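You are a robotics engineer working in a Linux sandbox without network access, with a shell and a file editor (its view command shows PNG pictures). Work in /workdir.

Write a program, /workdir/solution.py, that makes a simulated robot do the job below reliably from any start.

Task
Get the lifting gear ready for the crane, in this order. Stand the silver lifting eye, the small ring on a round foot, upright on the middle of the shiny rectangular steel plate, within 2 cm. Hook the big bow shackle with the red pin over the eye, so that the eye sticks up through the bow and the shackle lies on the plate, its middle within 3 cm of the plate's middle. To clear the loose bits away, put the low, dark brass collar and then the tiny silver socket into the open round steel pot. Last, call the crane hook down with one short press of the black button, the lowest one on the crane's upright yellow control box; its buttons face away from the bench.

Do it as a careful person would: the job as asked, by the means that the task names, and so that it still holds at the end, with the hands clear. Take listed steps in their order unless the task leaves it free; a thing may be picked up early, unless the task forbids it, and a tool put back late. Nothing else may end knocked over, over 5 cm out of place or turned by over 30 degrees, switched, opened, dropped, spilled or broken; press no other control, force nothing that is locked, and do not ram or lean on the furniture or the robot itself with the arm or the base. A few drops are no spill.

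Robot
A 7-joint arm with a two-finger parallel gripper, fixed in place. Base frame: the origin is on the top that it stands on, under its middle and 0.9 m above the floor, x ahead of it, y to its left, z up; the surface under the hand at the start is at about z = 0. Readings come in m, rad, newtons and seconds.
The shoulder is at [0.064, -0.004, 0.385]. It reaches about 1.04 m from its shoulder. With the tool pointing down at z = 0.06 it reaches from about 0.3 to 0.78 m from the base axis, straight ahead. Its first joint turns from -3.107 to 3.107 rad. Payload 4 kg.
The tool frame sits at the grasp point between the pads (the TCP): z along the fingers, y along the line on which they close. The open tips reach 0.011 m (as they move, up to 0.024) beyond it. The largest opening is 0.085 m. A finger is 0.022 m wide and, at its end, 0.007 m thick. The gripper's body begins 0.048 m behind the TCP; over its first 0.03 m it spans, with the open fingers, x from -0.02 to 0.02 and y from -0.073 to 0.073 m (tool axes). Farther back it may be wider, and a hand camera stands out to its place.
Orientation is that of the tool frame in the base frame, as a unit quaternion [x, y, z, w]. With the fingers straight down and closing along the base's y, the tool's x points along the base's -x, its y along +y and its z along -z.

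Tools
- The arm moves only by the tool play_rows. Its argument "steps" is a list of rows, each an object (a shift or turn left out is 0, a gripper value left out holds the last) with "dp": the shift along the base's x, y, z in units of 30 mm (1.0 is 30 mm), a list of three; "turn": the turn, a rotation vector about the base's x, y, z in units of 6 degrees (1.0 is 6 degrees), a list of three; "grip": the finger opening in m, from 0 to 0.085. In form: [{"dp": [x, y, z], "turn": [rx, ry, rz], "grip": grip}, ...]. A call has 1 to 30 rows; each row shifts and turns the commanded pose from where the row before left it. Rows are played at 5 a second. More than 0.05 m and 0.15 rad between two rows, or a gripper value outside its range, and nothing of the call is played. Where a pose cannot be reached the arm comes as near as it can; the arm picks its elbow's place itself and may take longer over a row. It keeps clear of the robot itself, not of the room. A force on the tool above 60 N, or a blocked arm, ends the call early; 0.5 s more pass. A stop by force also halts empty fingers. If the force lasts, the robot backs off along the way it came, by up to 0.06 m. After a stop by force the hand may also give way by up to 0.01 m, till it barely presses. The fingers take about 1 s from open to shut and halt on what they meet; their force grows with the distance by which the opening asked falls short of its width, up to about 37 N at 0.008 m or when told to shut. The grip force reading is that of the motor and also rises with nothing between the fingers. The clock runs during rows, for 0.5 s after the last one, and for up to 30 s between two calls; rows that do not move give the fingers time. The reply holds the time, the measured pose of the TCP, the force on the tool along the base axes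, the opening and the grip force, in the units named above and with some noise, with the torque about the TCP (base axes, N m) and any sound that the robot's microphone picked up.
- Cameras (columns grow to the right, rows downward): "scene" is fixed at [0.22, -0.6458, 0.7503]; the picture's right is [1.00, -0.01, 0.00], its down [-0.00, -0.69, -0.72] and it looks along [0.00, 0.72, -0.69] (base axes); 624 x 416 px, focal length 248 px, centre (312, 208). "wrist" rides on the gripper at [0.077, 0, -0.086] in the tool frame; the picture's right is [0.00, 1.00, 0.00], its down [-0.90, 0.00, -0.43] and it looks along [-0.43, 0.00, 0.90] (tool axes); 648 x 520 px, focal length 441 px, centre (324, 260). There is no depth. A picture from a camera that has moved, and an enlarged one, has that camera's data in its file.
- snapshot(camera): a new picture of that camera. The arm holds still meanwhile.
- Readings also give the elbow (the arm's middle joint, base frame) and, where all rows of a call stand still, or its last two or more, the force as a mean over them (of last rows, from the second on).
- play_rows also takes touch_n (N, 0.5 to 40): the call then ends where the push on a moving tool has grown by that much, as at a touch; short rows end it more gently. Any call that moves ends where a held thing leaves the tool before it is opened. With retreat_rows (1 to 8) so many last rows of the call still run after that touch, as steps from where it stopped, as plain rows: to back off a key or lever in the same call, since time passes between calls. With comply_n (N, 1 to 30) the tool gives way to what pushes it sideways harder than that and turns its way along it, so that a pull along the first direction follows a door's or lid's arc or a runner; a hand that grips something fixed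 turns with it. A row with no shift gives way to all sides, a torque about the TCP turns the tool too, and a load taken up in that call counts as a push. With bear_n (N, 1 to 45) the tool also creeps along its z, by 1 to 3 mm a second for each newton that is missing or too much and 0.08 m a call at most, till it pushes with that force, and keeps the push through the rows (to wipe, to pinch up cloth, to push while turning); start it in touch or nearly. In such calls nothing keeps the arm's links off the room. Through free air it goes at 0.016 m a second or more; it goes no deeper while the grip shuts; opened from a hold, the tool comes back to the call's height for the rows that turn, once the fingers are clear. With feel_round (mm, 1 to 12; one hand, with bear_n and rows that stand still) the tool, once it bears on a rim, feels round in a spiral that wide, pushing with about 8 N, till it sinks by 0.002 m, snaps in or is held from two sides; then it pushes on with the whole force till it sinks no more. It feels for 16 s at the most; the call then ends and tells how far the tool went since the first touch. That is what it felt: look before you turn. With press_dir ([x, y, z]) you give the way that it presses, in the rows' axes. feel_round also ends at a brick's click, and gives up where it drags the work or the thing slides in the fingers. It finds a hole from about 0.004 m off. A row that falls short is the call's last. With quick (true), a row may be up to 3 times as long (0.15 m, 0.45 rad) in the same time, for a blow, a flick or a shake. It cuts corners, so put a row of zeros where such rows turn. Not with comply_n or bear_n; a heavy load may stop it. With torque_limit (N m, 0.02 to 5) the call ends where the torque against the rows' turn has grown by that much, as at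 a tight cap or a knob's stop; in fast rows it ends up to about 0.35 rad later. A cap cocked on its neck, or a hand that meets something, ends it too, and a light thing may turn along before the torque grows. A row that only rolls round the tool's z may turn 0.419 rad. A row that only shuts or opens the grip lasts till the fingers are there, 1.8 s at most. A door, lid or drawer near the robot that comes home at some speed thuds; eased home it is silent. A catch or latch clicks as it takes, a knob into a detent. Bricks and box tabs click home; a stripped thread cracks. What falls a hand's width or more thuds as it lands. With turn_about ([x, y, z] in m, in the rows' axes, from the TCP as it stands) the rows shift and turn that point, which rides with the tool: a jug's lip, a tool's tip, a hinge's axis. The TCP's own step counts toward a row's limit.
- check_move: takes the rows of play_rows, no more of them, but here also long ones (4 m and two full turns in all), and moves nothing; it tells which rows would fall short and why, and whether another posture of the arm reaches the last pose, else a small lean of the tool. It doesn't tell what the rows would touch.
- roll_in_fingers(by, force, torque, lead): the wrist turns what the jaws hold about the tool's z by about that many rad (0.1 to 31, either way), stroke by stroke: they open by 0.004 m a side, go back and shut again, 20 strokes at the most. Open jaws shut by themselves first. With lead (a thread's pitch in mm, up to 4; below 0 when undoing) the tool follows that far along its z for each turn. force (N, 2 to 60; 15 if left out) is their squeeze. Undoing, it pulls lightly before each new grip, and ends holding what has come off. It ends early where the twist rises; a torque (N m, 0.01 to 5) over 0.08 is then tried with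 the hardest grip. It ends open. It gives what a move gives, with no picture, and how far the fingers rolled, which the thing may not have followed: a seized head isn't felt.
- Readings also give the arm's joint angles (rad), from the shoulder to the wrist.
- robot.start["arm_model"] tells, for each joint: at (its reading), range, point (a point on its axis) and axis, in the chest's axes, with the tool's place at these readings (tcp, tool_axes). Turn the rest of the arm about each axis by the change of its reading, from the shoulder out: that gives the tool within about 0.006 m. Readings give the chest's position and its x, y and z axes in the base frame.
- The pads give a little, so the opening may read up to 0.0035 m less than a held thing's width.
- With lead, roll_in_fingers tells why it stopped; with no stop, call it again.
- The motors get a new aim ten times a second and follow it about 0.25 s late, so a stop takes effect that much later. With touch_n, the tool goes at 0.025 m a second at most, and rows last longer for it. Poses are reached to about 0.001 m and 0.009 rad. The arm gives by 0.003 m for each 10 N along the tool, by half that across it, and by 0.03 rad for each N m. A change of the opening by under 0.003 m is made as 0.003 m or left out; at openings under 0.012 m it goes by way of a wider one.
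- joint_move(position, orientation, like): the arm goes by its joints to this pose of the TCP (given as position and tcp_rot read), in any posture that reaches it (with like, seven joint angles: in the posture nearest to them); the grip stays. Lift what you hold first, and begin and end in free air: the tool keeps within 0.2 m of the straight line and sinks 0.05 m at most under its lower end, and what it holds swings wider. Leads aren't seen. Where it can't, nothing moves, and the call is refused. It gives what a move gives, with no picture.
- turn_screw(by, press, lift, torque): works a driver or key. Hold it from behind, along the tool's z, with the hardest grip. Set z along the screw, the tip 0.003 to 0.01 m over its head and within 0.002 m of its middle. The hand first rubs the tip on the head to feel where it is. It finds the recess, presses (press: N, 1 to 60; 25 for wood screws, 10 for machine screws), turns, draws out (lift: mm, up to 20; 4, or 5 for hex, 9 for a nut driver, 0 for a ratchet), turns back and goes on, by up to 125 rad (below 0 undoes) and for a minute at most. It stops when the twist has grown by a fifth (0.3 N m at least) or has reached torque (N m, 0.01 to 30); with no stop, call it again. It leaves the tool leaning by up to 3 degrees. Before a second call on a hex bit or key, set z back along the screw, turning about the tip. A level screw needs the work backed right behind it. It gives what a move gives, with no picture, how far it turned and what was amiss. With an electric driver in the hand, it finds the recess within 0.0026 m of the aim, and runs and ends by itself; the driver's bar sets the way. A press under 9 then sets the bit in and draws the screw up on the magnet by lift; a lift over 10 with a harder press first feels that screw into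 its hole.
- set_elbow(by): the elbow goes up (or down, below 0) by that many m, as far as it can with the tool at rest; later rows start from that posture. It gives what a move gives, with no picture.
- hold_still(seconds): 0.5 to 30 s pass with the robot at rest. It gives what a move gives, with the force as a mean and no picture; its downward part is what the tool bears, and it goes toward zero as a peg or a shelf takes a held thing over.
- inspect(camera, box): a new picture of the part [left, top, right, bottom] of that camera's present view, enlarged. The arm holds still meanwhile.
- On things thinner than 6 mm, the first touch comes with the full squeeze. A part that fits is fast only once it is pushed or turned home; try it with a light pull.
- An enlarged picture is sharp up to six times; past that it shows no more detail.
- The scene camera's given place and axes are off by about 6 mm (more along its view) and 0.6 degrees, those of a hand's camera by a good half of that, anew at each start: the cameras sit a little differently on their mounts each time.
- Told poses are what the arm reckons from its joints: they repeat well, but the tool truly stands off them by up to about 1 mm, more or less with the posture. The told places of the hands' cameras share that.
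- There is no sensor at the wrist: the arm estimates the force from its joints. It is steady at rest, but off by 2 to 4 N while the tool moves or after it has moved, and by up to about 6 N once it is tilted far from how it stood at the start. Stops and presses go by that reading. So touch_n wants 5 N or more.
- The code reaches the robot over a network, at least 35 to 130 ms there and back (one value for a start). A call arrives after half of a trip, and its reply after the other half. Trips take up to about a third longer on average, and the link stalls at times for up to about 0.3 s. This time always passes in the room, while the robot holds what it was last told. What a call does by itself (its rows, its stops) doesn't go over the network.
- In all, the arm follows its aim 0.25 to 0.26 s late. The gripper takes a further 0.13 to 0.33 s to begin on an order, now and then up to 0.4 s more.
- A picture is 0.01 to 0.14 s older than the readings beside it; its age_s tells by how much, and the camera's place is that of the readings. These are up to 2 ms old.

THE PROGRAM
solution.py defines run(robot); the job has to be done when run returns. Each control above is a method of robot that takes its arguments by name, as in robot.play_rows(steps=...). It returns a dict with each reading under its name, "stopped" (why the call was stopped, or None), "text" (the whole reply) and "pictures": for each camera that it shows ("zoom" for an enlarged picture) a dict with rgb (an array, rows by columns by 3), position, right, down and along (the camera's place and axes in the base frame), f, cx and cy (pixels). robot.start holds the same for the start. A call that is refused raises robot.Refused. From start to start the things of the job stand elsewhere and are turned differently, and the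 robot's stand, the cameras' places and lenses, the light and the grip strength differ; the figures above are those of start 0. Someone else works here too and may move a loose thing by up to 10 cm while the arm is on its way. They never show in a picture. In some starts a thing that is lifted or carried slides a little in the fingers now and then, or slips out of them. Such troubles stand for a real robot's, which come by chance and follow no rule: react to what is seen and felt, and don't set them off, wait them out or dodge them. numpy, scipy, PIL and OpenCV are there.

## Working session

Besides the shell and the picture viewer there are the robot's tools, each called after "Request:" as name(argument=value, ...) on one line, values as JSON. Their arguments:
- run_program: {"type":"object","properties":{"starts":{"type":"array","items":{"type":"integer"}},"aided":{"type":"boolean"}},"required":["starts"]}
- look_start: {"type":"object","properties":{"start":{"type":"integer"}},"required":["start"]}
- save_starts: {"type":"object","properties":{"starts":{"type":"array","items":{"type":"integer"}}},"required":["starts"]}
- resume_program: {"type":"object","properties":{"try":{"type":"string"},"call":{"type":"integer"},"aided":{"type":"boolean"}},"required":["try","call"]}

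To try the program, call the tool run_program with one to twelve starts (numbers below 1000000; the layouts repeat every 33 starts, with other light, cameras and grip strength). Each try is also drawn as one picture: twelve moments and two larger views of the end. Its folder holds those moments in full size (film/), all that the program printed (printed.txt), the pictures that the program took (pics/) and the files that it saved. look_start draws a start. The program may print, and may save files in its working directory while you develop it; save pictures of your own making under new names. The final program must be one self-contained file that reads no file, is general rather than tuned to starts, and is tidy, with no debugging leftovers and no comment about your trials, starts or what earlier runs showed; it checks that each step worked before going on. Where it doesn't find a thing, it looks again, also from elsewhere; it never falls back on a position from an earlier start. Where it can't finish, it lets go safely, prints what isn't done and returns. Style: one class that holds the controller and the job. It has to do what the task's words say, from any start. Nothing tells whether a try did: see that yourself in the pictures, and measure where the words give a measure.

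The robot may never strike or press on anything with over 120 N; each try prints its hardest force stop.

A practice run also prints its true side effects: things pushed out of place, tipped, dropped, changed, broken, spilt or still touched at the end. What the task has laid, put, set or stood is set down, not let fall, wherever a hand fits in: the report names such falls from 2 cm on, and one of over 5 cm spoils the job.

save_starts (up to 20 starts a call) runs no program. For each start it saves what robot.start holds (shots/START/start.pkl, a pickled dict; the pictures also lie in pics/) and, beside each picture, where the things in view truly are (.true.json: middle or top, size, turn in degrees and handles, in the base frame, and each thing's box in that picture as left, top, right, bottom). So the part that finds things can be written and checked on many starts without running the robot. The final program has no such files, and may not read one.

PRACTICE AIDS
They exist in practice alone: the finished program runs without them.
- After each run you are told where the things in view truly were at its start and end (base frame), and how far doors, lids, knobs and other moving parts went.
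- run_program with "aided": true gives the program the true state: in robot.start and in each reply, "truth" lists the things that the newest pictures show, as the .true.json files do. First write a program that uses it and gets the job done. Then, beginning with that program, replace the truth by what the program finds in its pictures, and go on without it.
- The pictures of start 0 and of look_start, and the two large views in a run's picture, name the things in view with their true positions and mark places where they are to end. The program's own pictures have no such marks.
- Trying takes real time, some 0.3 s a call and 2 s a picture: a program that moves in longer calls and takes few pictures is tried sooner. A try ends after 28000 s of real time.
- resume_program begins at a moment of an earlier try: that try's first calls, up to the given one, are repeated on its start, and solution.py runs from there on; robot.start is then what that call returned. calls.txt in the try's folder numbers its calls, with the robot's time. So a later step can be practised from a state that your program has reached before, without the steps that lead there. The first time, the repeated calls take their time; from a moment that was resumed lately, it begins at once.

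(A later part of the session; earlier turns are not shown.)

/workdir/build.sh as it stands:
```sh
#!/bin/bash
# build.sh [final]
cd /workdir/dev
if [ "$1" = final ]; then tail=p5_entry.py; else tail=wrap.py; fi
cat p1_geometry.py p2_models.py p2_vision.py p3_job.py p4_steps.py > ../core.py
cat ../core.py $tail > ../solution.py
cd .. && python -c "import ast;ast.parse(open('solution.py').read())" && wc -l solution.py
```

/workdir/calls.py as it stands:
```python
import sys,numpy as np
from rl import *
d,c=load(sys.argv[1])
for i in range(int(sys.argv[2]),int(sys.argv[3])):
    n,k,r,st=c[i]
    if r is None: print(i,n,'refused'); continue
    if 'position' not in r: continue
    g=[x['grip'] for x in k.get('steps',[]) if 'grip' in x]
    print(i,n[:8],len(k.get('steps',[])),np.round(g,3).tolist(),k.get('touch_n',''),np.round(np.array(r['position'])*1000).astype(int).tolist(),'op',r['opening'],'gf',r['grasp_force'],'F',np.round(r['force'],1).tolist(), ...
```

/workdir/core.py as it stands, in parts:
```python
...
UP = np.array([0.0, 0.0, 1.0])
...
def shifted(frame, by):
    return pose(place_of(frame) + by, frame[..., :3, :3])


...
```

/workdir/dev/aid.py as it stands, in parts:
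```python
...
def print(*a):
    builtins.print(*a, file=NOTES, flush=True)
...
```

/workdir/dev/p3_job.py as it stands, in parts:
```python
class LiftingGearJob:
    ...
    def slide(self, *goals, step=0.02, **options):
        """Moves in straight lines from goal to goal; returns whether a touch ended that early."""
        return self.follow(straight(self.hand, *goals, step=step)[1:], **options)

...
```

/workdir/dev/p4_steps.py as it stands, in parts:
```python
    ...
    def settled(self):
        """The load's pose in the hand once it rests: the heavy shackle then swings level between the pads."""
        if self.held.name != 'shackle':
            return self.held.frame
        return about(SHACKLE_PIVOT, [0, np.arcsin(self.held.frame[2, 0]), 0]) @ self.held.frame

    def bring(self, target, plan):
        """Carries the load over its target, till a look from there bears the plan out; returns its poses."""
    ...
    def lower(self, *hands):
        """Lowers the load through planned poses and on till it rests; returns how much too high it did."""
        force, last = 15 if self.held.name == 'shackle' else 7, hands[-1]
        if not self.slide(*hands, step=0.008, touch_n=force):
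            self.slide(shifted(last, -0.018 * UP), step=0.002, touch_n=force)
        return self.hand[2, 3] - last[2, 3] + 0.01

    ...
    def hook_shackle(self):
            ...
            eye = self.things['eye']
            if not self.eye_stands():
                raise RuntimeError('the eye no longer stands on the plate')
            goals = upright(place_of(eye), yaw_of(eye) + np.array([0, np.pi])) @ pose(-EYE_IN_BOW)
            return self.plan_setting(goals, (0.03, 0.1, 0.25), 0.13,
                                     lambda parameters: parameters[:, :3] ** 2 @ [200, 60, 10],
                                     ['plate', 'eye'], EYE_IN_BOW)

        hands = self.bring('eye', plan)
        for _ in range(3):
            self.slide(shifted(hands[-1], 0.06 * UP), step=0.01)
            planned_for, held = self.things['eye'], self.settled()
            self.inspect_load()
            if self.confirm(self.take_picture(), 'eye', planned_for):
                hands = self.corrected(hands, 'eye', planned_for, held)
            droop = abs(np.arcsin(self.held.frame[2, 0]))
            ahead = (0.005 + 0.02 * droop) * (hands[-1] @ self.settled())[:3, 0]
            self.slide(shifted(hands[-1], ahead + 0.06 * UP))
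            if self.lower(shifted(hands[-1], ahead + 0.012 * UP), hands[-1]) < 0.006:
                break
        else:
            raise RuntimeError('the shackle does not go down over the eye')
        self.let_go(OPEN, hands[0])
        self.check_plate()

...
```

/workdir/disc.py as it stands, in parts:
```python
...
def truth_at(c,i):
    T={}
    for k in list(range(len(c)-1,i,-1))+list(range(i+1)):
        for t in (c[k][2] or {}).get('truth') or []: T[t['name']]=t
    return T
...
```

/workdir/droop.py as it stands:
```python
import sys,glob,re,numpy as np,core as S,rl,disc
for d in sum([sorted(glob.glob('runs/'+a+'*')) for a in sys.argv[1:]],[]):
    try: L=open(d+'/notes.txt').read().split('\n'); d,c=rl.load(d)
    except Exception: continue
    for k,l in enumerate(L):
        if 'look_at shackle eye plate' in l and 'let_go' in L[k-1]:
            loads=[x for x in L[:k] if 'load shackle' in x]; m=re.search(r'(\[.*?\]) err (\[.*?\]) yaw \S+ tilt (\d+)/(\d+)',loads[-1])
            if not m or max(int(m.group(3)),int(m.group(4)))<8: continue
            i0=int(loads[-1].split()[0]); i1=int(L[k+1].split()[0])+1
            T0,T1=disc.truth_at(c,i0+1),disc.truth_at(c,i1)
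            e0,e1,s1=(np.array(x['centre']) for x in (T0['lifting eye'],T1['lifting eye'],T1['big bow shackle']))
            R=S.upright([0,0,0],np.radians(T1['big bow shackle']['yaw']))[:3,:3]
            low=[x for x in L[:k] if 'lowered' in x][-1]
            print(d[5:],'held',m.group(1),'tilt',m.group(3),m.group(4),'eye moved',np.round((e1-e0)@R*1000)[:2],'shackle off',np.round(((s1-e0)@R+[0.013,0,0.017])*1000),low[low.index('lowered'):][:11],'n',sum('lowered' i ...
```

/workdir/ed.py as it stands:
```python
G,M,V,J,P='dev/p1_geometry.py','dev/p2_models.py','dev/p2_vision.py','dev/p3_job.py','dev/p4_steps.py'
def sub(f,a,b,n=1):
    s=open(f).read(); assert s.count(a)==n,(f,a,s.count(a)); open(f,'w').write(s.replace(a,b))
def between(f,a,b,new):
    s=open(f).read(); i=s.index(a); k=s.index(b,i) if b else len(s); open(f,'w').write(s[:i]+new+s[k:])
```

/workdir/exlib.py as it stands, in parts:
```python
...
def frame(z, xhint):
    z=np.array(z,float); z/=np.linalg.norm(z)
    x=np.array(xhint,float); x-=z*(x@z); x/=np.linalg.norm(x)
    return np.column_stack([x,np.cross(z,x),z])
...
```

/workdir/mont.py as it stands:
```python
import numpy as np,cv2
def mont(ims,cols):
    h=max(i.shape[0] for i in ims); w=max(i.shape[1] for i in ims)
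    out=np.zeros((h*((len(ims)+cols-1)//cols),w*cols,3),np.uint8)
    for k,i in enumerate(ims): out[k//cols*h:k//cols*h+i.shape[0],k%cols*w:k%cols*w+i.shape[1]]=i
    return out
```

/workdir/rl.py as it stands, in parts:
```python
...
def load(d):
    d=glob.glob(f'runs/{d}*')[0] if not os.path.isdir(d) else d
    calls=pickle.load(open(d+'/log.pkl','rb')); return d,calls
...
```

```bash
cd /workdir; cat > eyetrack.py <<'E'
import sys,numpy as np,rl,disc
for r in sys.argv[1:]:
    d,c=rl.load(r); last=None; print(d)
    for i,(n,k,rep,st) in enumerate(c):
        T={t['name']:t for t in (rep or {}).get('truth') or []}
        if 'lifting eye' in T and 40<i<90:
            pl=np.array(disc.truth_at(c,i)['jig plate']['centre']); e=np.round((np.array(T['lifting eye']['centre'])-pl)*1000).astype(int).tolist()
            s=T.get('big bow shackle'); s=s and (np.round((np.array(s['centre'])-pl)*1000).astype(int).tolist(),s['yaw'],s['tilt'])
            if (e,s)!=last: print(i,n,'eye',e,T['lifting eye']['tilt'],'shackle',s,'hand',np.round((np.array(st['hand'][:3,3])-pl)*1000).astype(int).tolist())
            last=e,s
E
python eyetrack.py 031_start3309 031_start3303; python calls.py runs/031_start3309 58 82;  python calls.py runs/031_start3303 58 78; python rl.py 031_start3309 66 67 74 75
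```

```text
runs/031_start3309
41 play_rows eye [1, 0, 156] 2 shackle ([182, 163, 4], -90.0, 3) hand [329, 90, 137]
43 play_rows eye [1, 1, 46] 1 shackle ([182, 163, 4], -90.0, 3) hand [1, -1, 182]
44 play_rows eye [1, 1, 41] 0 shackle ([182, 163, 4], -90.0, 3) hand [1, 1, 73]
62 play_rows eye [1, 1, 41] 0 shackle ([183, 173, 42], -90.0, 40) hand [182, 189, 9]
63 play_rows eye [1, 1, 41] 0 shackle ([183, 173, 87], -90.0, 40) hand [183, 197, 58]
65 play_rows eye [1, 1, 41] 0 shackle ([2, 14, 152], -96.0, 44) hand [183, 197, 104]
69 play_rows eye [1, 1, 41] 0 shackle ([8, 7, 197], -129.0, 21) hand [5, 38, 170]
70 snapshot eye [1, 1, 41] 0 shackle ([8, 7, 197], -129.0, 20) hand [26, 30, 205]
72 play_rows eye [1, 1, 41] 0 shackle ([1, 14, 152], -96.0, 44) hand [26, 30, 205]
73 play_rows eye [1, 5, 41] 0 shackle ([3, 11, 91], -95.0, 34) hand [4, 38, 171]
74 snapshot eye [2, 6, 41] 0 shackle ([3, 11, 90], -95.0, 36) hand [5, 37, 109]
75 snapshot eye [2, 8, 41] 0 shackle ([3, 12, 89], -95.0, 39) hand [5, 37, 109]
76 inspect eye [2, 9, 41] 0 shackle ([3, 12, 89], -95.0, 41) hand [5, 37, 109]
77 play_rows eye [2, 14, 41] 0 shackle ([1, 14, 83], -95.0, 45) hand [5, 37, 109]
78 play_rows eye [0, 18, 41] 0 shackle ([4, 22, 32], -95.0, 11) hand [4, 38, 105]
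79 play_rows eye [3, 17, 41] 0 shackle ([3, 21, 28], -95.0, 3) hand [7, 52, 46]
80 play_rows eye [3, 17, 41] 0 shackle ([3, 21, 28], -95.0, 2) hand [6, 51, 38]
runs/031_start3303
41 snapshot eye [1, 2, 161] 1 shackle ([93, 180, 4], -90.0, 3) hand [0, 2, 181]
42 play_rows eye [1, 1, 51] 1 shackle ([93, 180, 4], -90.0, 3) hand [0, 2, 181]
43 play_rows eye [1, 0, 41] 1 shackle ([93, 180, 4], -90.0, 3) hand [0, 2, 72]
44 play_rows eye [2, 0, 41] 0 shackle ([93, 180, 4], -90.0, 3) hand [0, 1, 62]
61 play_rows eye [2, 0, 41] 0 shackle ([96, 187, 54], -90.0, 3) hand [94, 207, 8]
62 play_rows eye [2, 0, 41] 0 shackle ([94, 187, 99], -90.0, 3) hand [96, 214, 58]
64 play_rows eye [2, 0, 41] 0 shackle ([-11, 0, 136], 6.0, 41) hand [95, 214, 103]
68 play_rows eye [-5, 1, 41] 0 shackle ([-13, -1, 88], 7.0, 30) hand [-36, -3, 157]
69 snapshot eye [-5, 1, 41] 0 shackle ([-13, 0, 88], 7.0, 31) hand [-41, -4, 107]
70 snapshot eye [-7, 1, 41] 0 shackle ([-14, 0, 87], 7.0, 33) hand [-41, -4, 107]
72 play_rows eye [-9, 1, 41] 0 shackle ([-13, 1, 81], 7.0, 39) hand [-41, -4, 107]
73 play_rows eye [-10, 1, 41] 0 shackle ([-22, -1, 31], 6.0, 11) hand [-39, -2, 103]
74 play_rows eye [-10, 1, 41] 0 shackle ([-20, -1, 26], 5.0, 5) hand [-52, -4, 44]
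75 play_rows eye [-10, 1, 41] 0 shackle ([-20, -1, 25], 5.0, 3) hand [-51, -5, 36]
58 play_row 3 []  [372, -3, 69] op 0.0847 gf 0.1 F [-0.5, 0.7, 1.6]  
60 play_row 5 [] 10 [372, -12, 19] op 0.0847 gf 0.0 F [-1.1, 1.1, 0.6]  
61 play_row 1 [0.0]  [372, -12, 19] op 0.0748 gf 20.8 F [-1.0, 1.3, 0.2]  
62 play_row 11 [] 25 [373, -4, 68] op 0.0748 gf 19.7 F [-2.0, 0.2, -14.1]  
63 play_row 4 []  [373, -4, 114] op 0.0748 gf 19.4 F [-1.0, 0.8, -13.7]  
65 play_row 16 []  [195, -164, 180] op 0.0748 gf 19.7 F [-1.0, 0.3, -13.2]  
69 play_row 11 []  [216, -171, 215] op 0.0748 gf 19.7 F [-0.4, 0.2, -13.8]  
72 play_row 11 []  [194, -163, 181] op 0.0748 gf 20.0 F [-0.7, 0.4, -13.0]  
73 play_row 7 []  [195, -164, 119] op 0.0745 gf 20.0 F [-1.3, -1.4, -11.7]  
77 play_row 1 []  [194, -163, 115] op 0.0745 gf 19.2 F [-0.7, -0.2, -12.4]  
78 play_row 10 [] 15 [197, -150, 56] op 0.0741 gf 18.8 F [-0.9, -1.3, -11.4]  
79 play_row 9 [] 15 [196, -150, 48] op 0.0741 gf 19.2 F [-0.7, 0.8, -8.5] stopped in row 7: the force on the tool  
80 play_row 1 [0.085]  [196, -150, 48] op 0.0853 gf 0.1 F [-0.9, 0.4, 0.9]  
81 play_row 7 []  [195, -150, 176] op 0.0853 gf 0.2 F [-0.5, -0.1, -0.2]  
59 play_row 5 [] 10 [404, -50, 18] op 0.085 gf 0.1 F [0.8, 1.5, 0.8]  
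60 play_row 1 [0.0]  [403, -50, 18] op 0.0753 gf 26.6 F [-2.9, 2.2, 0.3]  
61 play_row 11 [] 25 [405, -42, 68] op 0.0753 gf 26.5 F [0.7, 1.2, -12.4]  
62 play_row 4 []  [404, -43, 113] op 0.0753 gf 26.2 F [0.7, 2.1, -13.2]  
64 play_row 21 []  [273, -260, 167] op 0.0745 gf 24.7 F [1.3, 0.2, -14.2]  
68 play_row 6 []  [268, -261, 117] op 0.0741 gf 24.4 F [2.3, 0.4, -11.9]  
72 play_row 1 []  [270, -259, 113] op 0.0741 gf 23.8 F [1.9, 0.5, -10.3]  
73 play_row 9 [] 15 [256, -261, 54] op 0.0741 gf 24.2 F [1.0, 1.3, -11.4]  
74 play_row 10 [] 15 [258, -262, 46] op 0.0741 gf 24.8 F [-1.3, 1.1, -9.4] stopped in row 10: the force on the tool 
75 play_row 1 [0.085]  [258, -262, 46] op 0.085 gf 0.1 F [-1.1, 0.8, 2.0]  
76 play_row 7 []  [256, -261, 174] op 0.085 gf 0.0 F [1.2, 1.2, 0.1]  
77 play_row 5 []  [250, -260, 229] op 0.085 gf 0.1 F [0.2, 2.3, 0.7]  
```

View /workdir/view/m.png

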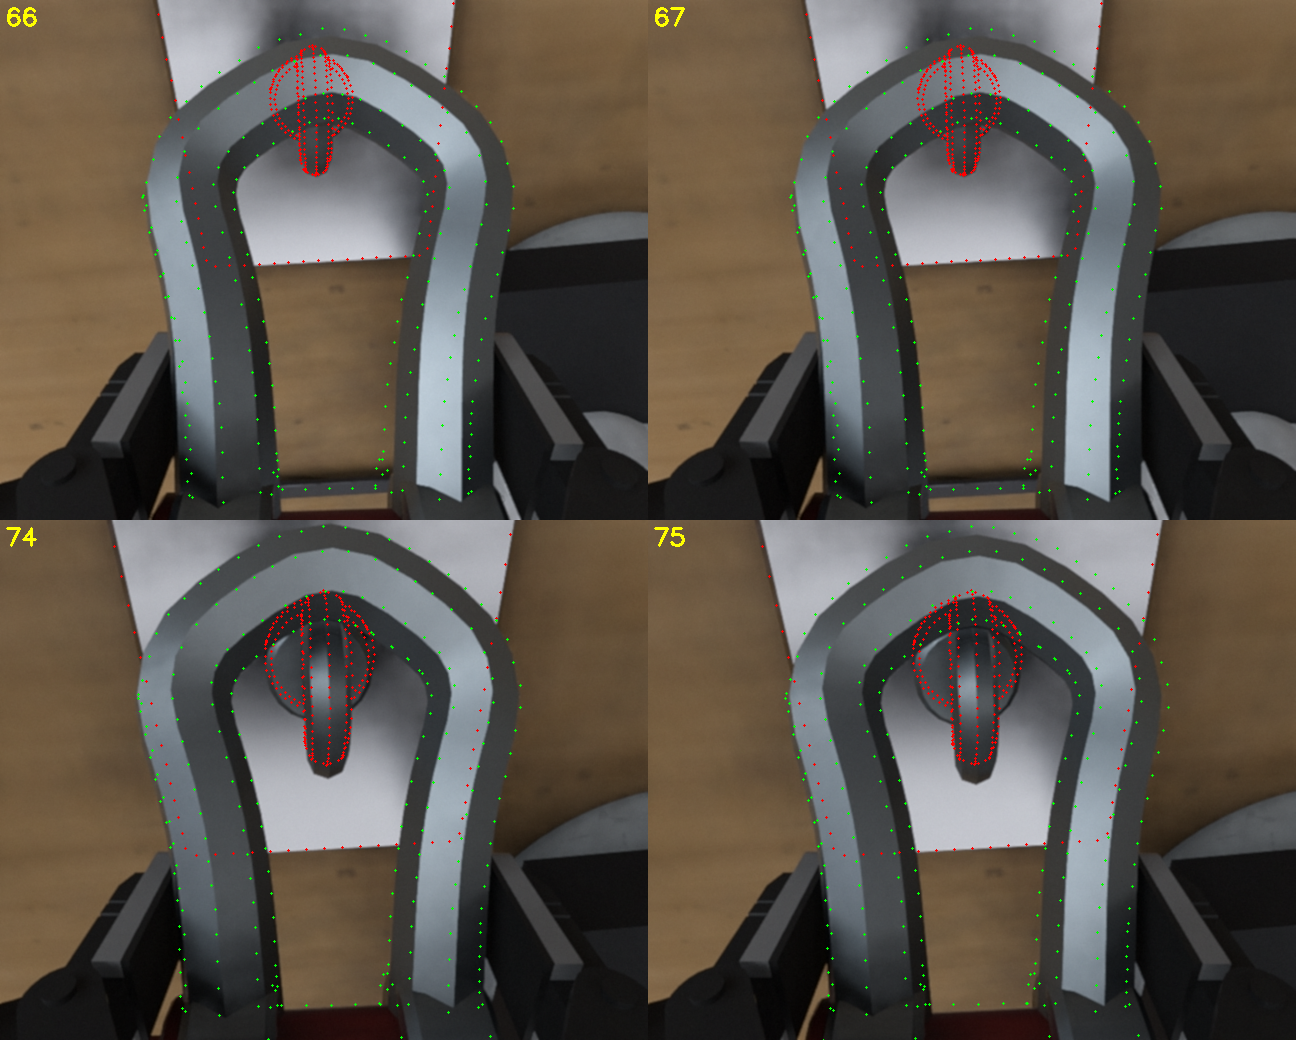

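```bash
cd /workdir; python - <<'E'
from ed import *
sub(P,"""        hands = self.bring('eye', plan)
        for _ in range(3):
            self.slide(shifted(hands[-1], 0.06 * UP), step=0.01)
""","""        def clear_of_ring(height):
            ahead = min(0.005 + 0.035 * abs(np.arcsin(self.held.frame[2, 0])), 0.027)
            return shifted(hands[-1], ahead * (hands[-1] @ self.settled())[:3, 0] + height * UP)

        hands = self.bring('eye', plan)
        for _ in range(3):
            self.slide(clear_of_ring(0.1), clear_of_ring(0.06), step=0.01)
""")
sub(P,"""            droop = abs(np.arcsin(self.held.frame[2, 0]))
            ahead = (0.005 + 0.02 * droop) * (hands[-1] @ self.settled())[:3, 0]
            self.slide(shifted(hands[-1], ahead + 0.06 * UP))
            if self.lower(shifted(hands[-1], ahead + 0.012 * UP), hands[-1]) < 0.006:
""","""            self.slide(clear_of_ring(0.06))
            if self.lower(clear_of_ring(0.012), hands[-1]) < 0.006:
""")
E
./build.sh; sed -n '/def hook_shackle/,/def check_plate/p' dev/p4_steps.py
```

```text
1741 solution.py
    def hook_shackle(self):
        if abs(wrapped(yaw_of(self.things['eye']) - yaw_of(self.things['plate']), np.pi)) > 0.45:
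            return self.stand_eye()
        self.look_at('shackle')
        if self.needs_room('shackle'):
            return self.draw_out_shackle()
        self.pick('shackle')

        def plan():
            eye = self.things['eye']
            if not self.eye_stands():
                raise RuntimeError('the eye no longer stands on the plate')
            goals = upright(place_of(eye), yaw_of(eye) + np.array([0, np.pi])) @ pose(-EYE_IN_BOW)
            return self.plan_setting(goals, (0.03, 0.1, 0.25), 0.13,
                                     lambda parameters: parameters[:, :3] ** 2 @ [200, 60, 10],
                                     ['plate', 'eye'], EYE_IN_BOW)

        def clear_of_ring(height):
            ahead = min(0.005 + 0.035 * abs(np.arcsin(self.held.frame[2, 0])), 0.027)
            return shifted(hands[-1], ahead * (hands[-1] @ self.settled())[:3, 0] + height * UP)

        hands = self.bring('eye', plan)
        for _ in range(3):
            self.slide(clear_of_ring(0.1), clear_of_ring(0.06), step=0.01)
            planned_for, held = self.things['eye'], self.settled()
            self.inspect_load()
            if self.confirm(self.take_picture(), 'eye', planned_for):
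                hands = self.corrected(hands, 'eye', planned_for, held)
            self.slide(clear_of_ring(0.06))
            if self.lower(clear_of_ring(0.012), hands[-1]) < 0.006:
                break
        else:
            raise RuntimeError('the shackle does not go down over the eye')
        self.let_go(OPEN, hands[0])
        self.check_plate()

    def check_plate(self):
```

Request:
run_program(starts=[3309,3303,139,151,2021,2101,142,2000], aided=true)

```text
start 3309: the program ran to its end; ended at 389 s after 248 calls; force stops 0; side effects: none; picture: runs/032_start3309/film.png
truly, at the start (base frame, m): lifting eye middle [0.519, -0.113, 0.031], turned -163.0 degrees; jig plate middle [0.19, -0.201, 0.01], turned 88.0 degrees; big bow shackle middle [0.372, -0.038, 0.014], turned -90.0 degrees; brass collar middle [0.596, 0.081, 0.01], turned 108.0 degrees; oil pot middle [0.693, -0.223, 0.04], turned -142.0 degrees; socket middle [0.815, -0.264, 0.014], turned 20.0 degrees; crane hoist down button middle [0.558, -0.494, 0.16], slid to -0.0 (shut 0.0, open 0.005); crane emergency stop middle [0.558, -0.52, 0.31], slid to 0.0 (shut 0.0, open 0.012); crane hoist up button middle [0.558, -0.494, 0.23], slid to -0.0 (shut 0.0, open 0.005)
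truly, at the end (base frame, m): lifting eye middle [0.191, -0.201, 0.051], turned 88.0 degrees; jig plate middle [0.19, -0.201, 0.01], turned 88.0 degrees; big bow shackle middle [0.192, -0.192, 0.035], turned -94.0 degrees; brass collar middle [0.686, -0.217, 0.016], turned 156.0 degrees; oil pot middle [0.694, -0.22, 0.04], turned -141.0 degrees; socket middle [0.717, -0.231, 0.02], turned 97.0 degrees; crane hoist down button middle [0.558, -0.494, 0.16], slid to -0.0 (shut 0.0, open 0.005); crane hoist up button middle [0.558, -0.494, 0.23], slid to -0.0 (shut 0.0, open 0.005); crane emergency stop middle [0.558, -0.52, 0.31], slid to 0.0 (shut 0.0, open 0.012)
truly, parts that move: crane hoist down button slides from 0 (shut) to 5 (open) mm: -0 at the start, -0 to -0 on the way, -0 at the end; crane emergency stop slides from 0 (shut) to 12 (open) mm: 0 at the start, 0 to 0 on the way, 0 at the end; crane hoist up button slides from 0 (shut) to 5 (open) mm: -0 at the start, -0 to -0 on the way, -0 at the end; dot marker mark button slides from 0 (shut) to 5 (open) mm: -0 at the start, -0 to -0 on the way, -0 at the end; dot marker stylus slides from 0 (shut) to 58 (open) mm: 0 at the start, 0 to 0 on the way, 0 at the end; dot marker power switch turns from 0 (shut) to 90 (open) degrees: 0 at the start, 0 to 0 on the way, 0 at the end; main bench gauge drawer slides from 0 (shut) to 400 (open) mm: 0 at the start, 0 to 0 on the way, 0 at the end; main bench drill drawer slides from 0 (shut) to 400 (open) mm: 0 at the start, 0 to 0 on the way, 0 at the end

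start 3303: the program ran to its end; ended at 353 s after 229 calls; force stops 0; side effects: none; picture: runs/032_start3303/film.png
truly, at the start (base frame, m): lifting eye middle [0.56, -0.05, 0.031], turned -109.0 degrees; jig plate middle [0.309, -0.257, 0.01], turned 1.0 degrees; big bow shackle middle [0.402, -0.077, 0.014], turned -90.0 degrees; brass collar middle [0.659, 0.042, 0.01], turned 79.0 degrees; oil pot middle [0.859, -0.08, 0.04], turned -146.0 degrees; socket middle [0.66, -0.34, 0.014], turned -62.0 degrees; crane hoist down button middle [0.558, -0.494, 0.16], slid to -0.0 (shut 0.0, open 0.005); micrometer middle [0.498, 0.061, 0.008], turned -3.0 degrees; dot marker stylus middle [0.83, 0.07, 0.174], slid to 0.0 (shut 0.0, open 0.058); dot marker mark button middle [0.745, 0.005, 0.059], slid to -0.0 (shut 0.0, open 0.005)
truly, at the end (base frame, m): lifting eye middle [0.311, -0.259, 0.051], turned 5.0 degrees; jig plate middle [0.309, -0.257, 0.01], turned 1.0 degrees; big bow shackle middle [0.324, -0.257, 0.034], turned -174.0 degrees; oil pot middle [0.858, -0.079, 0.04], turned -146.0 degrees; crane hoist down button middle [0.558, -0.494, 0.16], slid to -0.0 (shut 0.0, open 0.005); crane hoist up button middle [0.558, -0.494, 0.23], slid to -0.0 (shut 0.0, open 0.005); crane emergency stop middle [0.558, -0.52, 0.31], slid to 0.0 (shut 0.0, open 0.012)
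truly, parts that move: crane hoist down button slides from 0 (shut) to 5 (open) mm: -0 at the start, -0 to -0 on the way, -0 at the end; dot marker stylus slides from 0 (shut) to 58 (open) mm: 0 at the start, 0 to 0 on the way, 0 at the end; dot marker mark button slides from 0 (shut) to 5 (open) mm: -0 at the start, -0 to -0 on the way, -0 at the end; crane emergency stop slides from 0 (shut) to 12 (open) mm: 0 at the start, 0 to 0 on the way, 0 at the end; crane hoist up button slides from 0 (shut) to 5 (open) mm: -0 at the start, -0 to -0 on the way, -0 at the end; dot marker power switch turns from 0 (shut) to 90 (open) degrees: 0 at the start, 0 to 0 on the way, 0 at the end; main bench gauge drawer slides from 0 (shut) to 400 (open) mm: 0 at the start, 0 to 0 on the way, 0 at the end

start 139: the program ran to its end; ended at 239 s after 160 calls; force stops 0; side effects: none; picture: runs/032_start139/film.png
truly, at the start (base frame, m): lifting eye middle [0.497, 0.497, 0.031], turned 135.0 degrees; jig plate middle [0.463, 0.062, 0.01], turned 58.0 degrees; big bow shackle middle [0.275, 0.186, 0.014], turned -45.0 degrees; brass collar middle [0.582, 0.457, 0.01], turned -11.0 degrees; oil pot middle [0.7, 0.416, 0.04], turned 64.0 degrees; crane hoist down button middle [0.743, 0.116, 0.16], slid to -0.0 (shut 0.0, open 0.005); crane emergency stop middle [0.762, 0.098, 0.31], slid to 0.0 (shut 0.0, open 0.012); crane hoist up button middle [0.743, 0.116, 0.23], slid to -0.0 (shut 0.0, open 0.005)
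truly, at the end (base frame, m): lifting eye middle [0.464, 0.062, 0.051], turned 58.0 degrees; jig plate middle [0.463, 0.062, 0.01], turned 58.0 degrees; big bow shackle middle [0.472, 0.073, 0.034], turned -122.0 degrees; oil pot middle [0.701, 0.416, 0.04], turned 64.0 degrees; crane hoist down button middle [0.743, 0.116, 0.16], slid to -0.0 (shut 0.0, open 0.005); crane hoist up button middle [0.743, 0.116, 0.23], slid to -0.0 (shut 0.0, open 0.005)
truly, parts that move: crane hoist down button slides from 0 (shut) to 5 (open) mm: -0 at the start, -0 to -0 on the way, -0 at the end; crane emergency stop slides from 0 (shut) to 12 (open) mm: 0 at the start, 0 to 0 on the way, 0 at the end; crane hoist up button slides from 0 (shut) to 5 (open) mm: -0 at the start, -0 to -0 on the way, -0 at the end; dot marker mark button slides from 0 (shut) to 5 (open) mm: -0 at the start, -0 to -0 on the way, -0 at the end; main bench gauge drawer slides from 0 (shut) to 400 (open) mm: 0 at the start, 0 to 0 on the way, 0 at the end; main bench drill drawer slides from 0 (shut) to 400 (open) mm: 0 at the start, 0 to 0 on the way, 0 at the end

start 151: the program ran to its end; ended at 332 s after 226 calls; force stops 0; side effects: none; picture: runs/032_start151/film.png
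truly, at the start (base frame, m): lifting eye middle [0.33, 0.299, 0.031], turned 80.0 degrees; jig plate middle [0.297, 0.008, 0.01], turned 108.0 degrees; big bow shackle middle [0.179, 0.261, 0.014], turned -45.0 degrees; brass collar middle [0.431, 0.53, 0.01], turned -65.0 degrees; oil pot middle [0.471, 0.151, 0.04], turned -125.0 degrees; socket middle [0.574, 0.434, 0.014], turned -17.0 degrees; crane hoist down button middle [0.743, 0.116, 0.16], slid to -0.0 (shut 0.0, open 0.005); micrometer middle [0.227, 0.43, 0.008], turned 42.0 degrees; wire brush middle [-0.035, 0.46, 0.02], turned 45.0 degrees; paste tin middle [0.205, 0.672, 0.035], turned 42.0 degrees; hand file middle [0.0, 0.283, 0.011], turned 42.0 degrees
truly, at the end (base frame, m): lifting eye middle [0.297, 0.009, 0.051], turned 108.0 degrees; jig plate middle [0.297, 0.008, 0.01], turned 108.0 degrees; big bow shackle middle [0.301, -0.004, 0.034], turned 108.0 degrees; oil pot middle [0.47, 0.152, 0.04], turned -124.0 degrees; crane hoist down button middle [0.743, 0.116, 0.16], slid to -0.0 (shut 0.0, open 0.005); crane hoist up button middle [0.743, 0.116, 0.23], slid to -0.0 (shut 0.0, open 0.005); crane emergency stop middle [0.762, 0.098, 0.31], slid to 0.0 (shut 0.0, open 0.012)
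truly, parts that move: crane hoist down button slides from 0 (shut) to 5 (open) mm: -0 at the start, -0 to -0 on the way, -0 at the end; crane hoist up button slides from 0 (shut) to 5 (open) mm: -0 at the start, -0 to -0 on the way, -0 at the end; crane emergency stop slides from 0 (shut) to 12 (open) mm: 0 at the start, 0 to 0 on the way, 0 at the end; dot marker stylus slides from 0 (shut) to 58 (open) mm: 0 at the start, 0 to 0 on the way, 0 at the end; dot marker mark button slides from 0 (shut) to 5 (open) mm: -0 at the start, -0 to -0 on the way, -0 at the end; dot marker power switch turns from 0 (shut) to 90 (open) degrees: 0 at the start, 0 to 0 on the way, 0 at the end; main bench gauge drawer slides from 0 (shut) to 400 (open) mm: 0 at the start, 0 to 0 on the way, 0 at the end; main bench drill drawer slides from 0 (shut) to 400 (open) mm: 0 at the start, 0 to 0 on the way, 0 at the end

start 2021: the program ran to its end; ended at 366 s after 250 calls; force stops 0; side effects: none; picture: runs/032_start2021/film.png
truly, at the start (base frame, m): lifting eye middle [0.486, -0.027, 0.031], turned -46.0 degrees; jig plate middle [0.326, -0.274, 0.01], turned -173.0 degrees; big bow shackle middle [0.315, 0.025, 0.014], turned -90.0 degrees; brass collar middle [0.517, 0.07, 0.01], turned -26.0 degrees; oil pot middle [0.891, -0.219, 0.04], turned 81.0 degrees; socket middle [0.473, -0.266, 0.014], turned -164.0 degrees; crane hoist down button middle [0.558, -0.444, 0.16], slid to -0.0 (shut 0.0, open 0.005); micrometer middle [0.466, 0.144, 0.008], turned -3.0 degrees; dot marker stylus middle [0.83, 0.12, 0.174], slid to 0.0 (shut 0.0, open 0.058); dot marker mark button middle [0.745, 0.055, 0.059], slid to -0.0 (shut 0.0, open 0.005); paste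 tin middle [0.57, 0.33, 0.035], turned -3.0 degrees; dot marker power switch middle [0.905, 0.07, 0.065], turned to 0.0 degrees (shut 0.0, open 90.0)
truly, at the end (base frame, m): lifting eye middle [0.327, -0.276, 0.051], turned 7.0 degrees; jig plate middle [0.326, -0.274, 0.01], turned -172.0 degrees; big bow shackle middle [0.315, -0.278, 0.034], turned 7.0 degrees; oil pot middle [0.891, -0.222, 0.04], turned 79.0 degrees; crane hoist down button middle [0.558, -0.444, 0.16], slid to -0.0 (shut 0.0, open 0.005); crane hoist up button middle [0.558, -0.444, 0.23], slid to -0.0 (shut 0.0, open 0.005); crane emergency stop middle [0.558, -0.47, 0.31], slid to 0.0 (shut 0.0, open 0.012)
truly, parts that move: crane hoist down button slides from 0 (shut) to 5 (open) mm: -0 at the start, -0 to -0 on the way, -0 at the end; dot marker stylus slides from 0 (shut) to 58 (open) mm: 0 at the start, 0 to 0 on the way, 0 at the end; dot marker mark button slides from 0 (shut) to 5 (open) mm: -0 at the start, -0 to -0 on the way, -0 at the end; dot marker power switch turns from 0 (shut) to 90 (open) degrees: 0 at the start, 0 to 0 on the way, 0 at the end; crane emergency stop slides from 0 (shut) to 12 (open) mm: 0 at the start, 0 to 0 on the way, 0 at the end; crane hoist up button slides from 0 (shut) to 5 (open) mm: -0 at the start, -0 to -0 on the way, -0 at the end; main bench gauge drawer slides from 0 (shut) to 400 (open) mm: 0 at the start, 0 to 0 on the way, 0 at the end; demagnetiser power switch turns from 0 (shut) to 90 (open) degrees: 90 at the start, 90 to 90 on the way, 90 at the end

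start 2101: the program ran to its end; ended at 245 s after 156 calls; force stops 0; side effects: none; picture: runs/032_start2101/film.png
truly, at the start (base frame, m): lifting eye middle [0.523, -0.056, 0.031], turned 156.0 degrees; jig plate middle [0.37, -0.2, 0.01], turned 160.0 degrees; big bow shackle middle [0.317, -0.001, 0.014], turned -90.0 degrees; brass collar middle [0.753, -0.079, 0.01], turned -76.0 degrees; oil pot middle [0.818, -0.242, 0.04], turned 175.0 degrees; socket middle [0.804, -0.143, 0.014], turned 96.0 degrees; crane hoist down button middle [0.558, -0.494, 0.16], slid to -0.0 (shut 0.0, open 0.005); crane hoist up button middle [0.558, -0.494, 0.23], slid to -0.0 (shut 0.0, open 0.005); crane emergency stop middle [0.558, -0.52, 0.31], slid to 0.0 (shut 0.0, open 0.012)
truly, at the end (base frame, m): lifting eye middle [0.368, -0.2, 0.051], turned 160.0 degrees; jig plate middle [0.37, -0.2, 0.01], turned 160.0 degrees; big bow shackle middle [0.38, -0.205, 0.034], turned 160.0 degrees; brass collar middle [0.837, -0.242, 0.016], turned 166.0 degrees; oil pot middle [0.821, -0.242, 0.04], turned 176.0 degrees; crane hoist down button middle [0.558, -0.494, 0.16], slid to -0.0 (shut 0.0, open 0.005); crane hoist up button middle [0.558, -0.494, 0.23], slid to -0.0 (shut 0.0, open 0.005); crane emergency stop middle [0.558, -0.52, 0.31], slid to 0.0 (shut 0.0, open 0.012)
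truly, parts that move: crane hoist down button slides from 0 (shut) to 5 (open) mm: -0 at the start, -0 to -0 on the way, -0 at the end; crane hoist up button slides from 0 (shut) to 5 (open) mm: -0 at the start, -0 to -0 on the way, -0 at the end; crane emergency stop slides from 0 (shut) to 12 (open) mm: 0 at the start, 0 to 0 on the way, 0 at the end; dot marker mark button slides from 0 (shut) to 5 (open) mm: -0 at the start, -0 to -0 on the way, -0 at the end; dot marker stylus slides from 0 (shut) to 58 (open) mm: 0 at the start, 0 to 0 on the way, 0 at the end; dot marker power switch turns from 0 (shut) to 90 (open) degrees: 0 at the start, 0 to 0 on the way, 0 at the end; demagnetiser power switch turns from 0 (shut) to 90 (open) degrees: 90 at the start, 90 to 90 on the way, 90 at the end

start 142: the program ran to its end; ended at 302 s after 202 calls; force stops 0; side effects: none; picture: runs/032_start142/film.png
truly, at the start (base frame, m): lifting eye middle [0.498, -0.035, 0.031], turned 67.0 degrees; jig plate middle [0.238, -0.305, 0.01], turned 24.0 degrees; big bow shackle middle [0.381, -0.117, 0.014], turned -135.0 degrees; brass collar middle [0.396, -0.39, 0.01], turned 153.0 degrees; oil pot middle [0.63, -0.631, 0.04], turned -131.0 degrees; socket middle [0.47, -0.401, 0.014], turned -49.0 degrees
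truly, at the end (base frame, m): lifting eye middle [0.239, -0.305, 0.051], turned 22.0 degrees; jig plate middle [0.238, -0.305, 0.01], turned 24.0 degrees; big bow shackle middle [0.251, -0.299, 0.034], turned -158.0 degrees; oil pot middle [0.636, -0.635, 0.04], turned -132.0 degrees; crane hoist down button middle [0.187, -0.531, 0.16], slid to -0.0 (shut 0.0, open 0.005); crane hoist up button middle [0.187, -0.531, 0.23], slid to -0.0 (shut 0.0, open 0.005); crane emergency stop middle [0.169, -0.55, 0.31], slid to 0.0 (shut 0.0, open 0.012)
truly, parts that move: dot marker mark button slides from 0 (shut) to 5 (open) mm: -0 at the start, -0 to -0 on the way, -0 at the end; dot marker stylus slides from 0 (shut) to 58 (open) mm: 0 at the start, 0 to 0 on the way, 0 at the end; crane hoist down button slides from 0 (shut) to 5 (open) mm: -0 at the start, -0 to -0 on the way, -0 at the end; crane emergency stop slides from 0 (shut) to 12 (open) mm: 0 at the start, 0 to 0 on the way, 0 at the end; crane hoist up button slides from 0 (shut) to 5 (open) mm: -0 at the start, -0 to -0 on the way, -0 at the end; dot marker power switch turns from 0 (shut) to 90 (open) degrees: 0 at the start, 0 to 0 on the way, 0 at the end

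start 2000: the program ran to its end; ended at 334 s after 196 calls; force stops 0; side effects: none; picture: runs/032_start2000/film.png
truly, at the start (base frame, m): lifting eye middle [0.4, 0.32, 0.031], turned -49.0 degrees; jig plate middle [0.385, 0.12, 0.01], turned -7.0 degrees; big bow shackle middle [0.098, 0.272, 0.014], turned -90.0 degrees; brass collar middle [0.789, 0.173, 0.01], turned 93.0 degrees; oil pot middle [0.636, -0.035, 0.04], turned 99.0 degrees; socket middle [0.552, 0.104, 0.014], turned 140.0 degrees
truly, at the end (base frame, m): lifting eye middle [0.384, 0.119, 0.051], turned 174.0 degrees; jig plate middle [0.385, 0.12, 0.01], turned -7.0 degrees; big bow shackle middle [0.37, 0.12, 0.034], turned -6.0 degrees; oil pot middle [0.636, -0.035, 0.04], turned 99.0 degrees; crane hoist down button middle [0.508, -0.244, 0.16], slid to -0.0 (shut 0.0, open 0.005); crane hoist up button middle [0.508, -0.244, 0.23], slid to -0.0 (shut 0.0, open 0.005); crane emergency stop middle [0.508, -0.27, 0.31], slid to 0.0 (shut 0.0, open 0.012)
truly, parts that move: dot marker mark button slides from 0 (shut) to 5 (open) mm: -0 at the start, -0 to -0 on the way, -0 at the end; crane hoist down button slides from 0 (shut) to 5 (open) mm: -0 at the start, -0 to -0 on the way, -0 at the end; crane emergency stop slides from 0 (shut) to 12 (open) mm: 0 at the start, 0 to 0 on the way, 0 at the end; crane hoist up button slides from 0 (shut) to 5 (open) mm: -0 at the start, -0 to -0 on the way, -0 at the end; dot marker stylus slides from 0 (shut) to 58 (open) mm: 0 at the start, 0 to 0 on the way, 0 at the end; dot marker power switch turns from 0 (shut) to 90 (open) degrees: 0 at the start, 0 to 0 on the way, 0 at the end
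```

```bash
cd /workdir; export OMP_NUM_THREADS=1; python droop.py 032; for d in runs/032_*; do echo == $d; grep -E "SETBACK|MOVED|NO PLAN|TRAVEL|END|REFUSED|lowered" $d/notes.txt | cut -c1-110; done
```

```text
032_start139 held [17, 0, 27] tilt 34 37 eye moved [0. 0.] shackle off [-1.  1.  0.] lowered 1 [ n 1
032_start142 held [19, -1, 26] tilt 32 36 eye moved [0. 0.] shackle off [-0. -1.  0.] lowered 2 [ n 1
032_start2000 held [18, 1, 25] tilt 31 36 eye moved [0. 0.] shackle off [-1. -0.  0.] lowered 2 [ n 1
032_start2101 held [18, 0, 24] tilt 31 35 eye moved [0. 0.] shackle off [0. 1. 0.] lowered 1 [ n 1
032_start3309 held [16, -1, 32] tilt 29 45 eye moved [1. 0.] shackle off [5. 0. 1.] lowered -6  n 1
== runs/032_start139
 50 t74 c12   lowered 0 [-0.2, -0.5, -2.7]
 81 t122 c18   lowered 1 [0.1, 0.7, -12.9]
111 t166 c24 MOVED brass collar [709, 427, 41] [712, 427, 16] -145.0 0
141 t207 c29 MOVED socket [689, 423, 33] [680, 421, 20] 98.0 0
160 t238 c32 END [np.True_, np.True_, np.True_, np.True_, True, True]
== runs/032_start142
 50 t89 c20   lowered 1 [-0.4, 0.9, -2.6]
 68 t114 c24 SETBACK the shackle slipped out of the fingers
 97 t154 c30   lowered 2 [0.6, 1.3, -10.9]
118 t175 c34 MOVED brass collar [396, -390, 10] [450, -345, 10] 149.0 0
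121 t183 c34 SETBACK the fingers missed the collar
150 t226 c40 MOVED brass collar [645, -640, 51] [650, -639, 16] 39.0 0
180 t268 c45 MOVED socket [632, -654, 47] [620, -646, 14] -164.0 90
202 t302 c50 END [np.True_, np.True_, np.True_, np.True_, True, True]
== runs/032_start151
 52 t84 c18   lowered 1 [-0.5, -1.1, -3.2]
 61 t94 c23   NO PLAN plan_grasp
100 t158 c31   lowered 117 [-0.4, 0.7, -14.5]
107 t164 c31   lowered 132 [-0.5, -0.9, -14.1]
114 t171 c32   lowered 118 [0.2, -0.4, -13.6]
114 t171 c32 SETBACK the shackle does not go down over the eye
119 t183 c33   lowered 2 [-0.3, -1.7, -11.3]
146 t218 c38   lowered 0 [0.0, 0.5, -12.4]
176 t259 c43 MOVED brass collar [471, 166, 39] [470, 169, 16] -148.0 0
226 t332 c51 END [np.True_, np.True_, np.True_, np.True_, True, True]
== runs/032_start2000
 46 t95 c24 MOVED lifting eye [400, 320, 31] [358, 348, 31] -46.0 0
 65 t128 c28   lowered 0 [1.4, -1.1, -1.7]
 74 t141 c33   NO PLAN plan_grasp
116 t220 c48   lowered 2 [0.8, 1.0, -9.8]
146 t260 c53 MOVED brass collar [625, -35, 39] [618, -35, 16] 43.0 0
196 t334 c61 END [np.True_, np.True_, np.True_, np.True_, True, True]
== runs/032_start2021
 63 t111 c17   lowered 0 [0.9, 0.6, -1.0]
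 94 t160 c23   lowered 3 [0.6, 0.3, -10.3]
119 t196 c28 SETBACK the collar slipped out of the fingers
132 t205 c34   NO PLAN plan_grasp
138 t217 c36 MOVED oil pot [891, -219, 40] [945, -249, 40] 82.0 0
176 t268 c42 MOVED brass collar [942, -302, 57] [930, -290, 16] -125.0 0
206 t309 c48 MOVED socket [925, -308, 60] [921, -322, 14] 125.0 90
229 t331 c53 MOVED brass collar [928, -292, 16] [890, -206, 16] -126.0 0
229 t331 c53 MOVED socket [919, -324, 15] [880, -238, 15] 124.0 90
250 t366 c56 END [np.True_, np.True_, np.True_, np.True_, np.True_, True]
== runs/032_start2101
 44 t71 c13   lowered 0 [-0.7, 0.5, -2.6]
 75 t120 c18   lowered 1 [-0.6, 1.6, -12.5]
104 t163 c24 MOVED brass collar [834, -242, 38] [837, -242, 16] 166.0 0
134 t209 c29 MOVED socket [821, -260, 37] [806, -253, 14] -109.0 90
156 t245 c33 END [np.True_, np.True_, np.True_, np.True_, True, True]
== runs/032_start3303
 42 t58 c13 SETBACK the eye slipped out of the fingers
 70 t121 c26   lowered 1 [0.6, 2.5, -3.1]
101 t165 c32   lowered 0 [-0.5, -0.2, -11.3]
126 t202 c37 SETBACK the collar slipped out of the fingers
179 t273 c52 MOVED brass collar [871, -70, 36] [873, -68, 23] -19.0 90
210 t318 c57 MOVED socket [862, -91, 38] [870, -94, 20] 163.0 0
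229 t353 c60 END [np.True_, np.True_, np.True_, np.True_, True, True]
== runs/032_start3309
 48 t76 c15 SETBACK the eye slipped out of the fingers
 51 t78 c15 SETBACK stopped in row 1: the held thing left the tool; the commanded pose is now the measured one
 73 t116 c22 SETBACK the eye slipped out of the fingers
102 t181 c33   lowered 0 [0.1, -0.9, -2.5]
137 t242 c48   lowered -6 [-0.7, -0.6, -1.6]
167 t284 c54 MOVED brass collar [682, -217, 35] [686, -219, 16] 156.0 0
192 t314 c58 SETBACK the socket slipped out of the fingers
224 t356 c65 MOVED socket [705, -228, 40] [717, -231, 20] 97.0 0
248 t390 c71 END [np.True_, np.True_, np.True_, np.True_, True, True]
```

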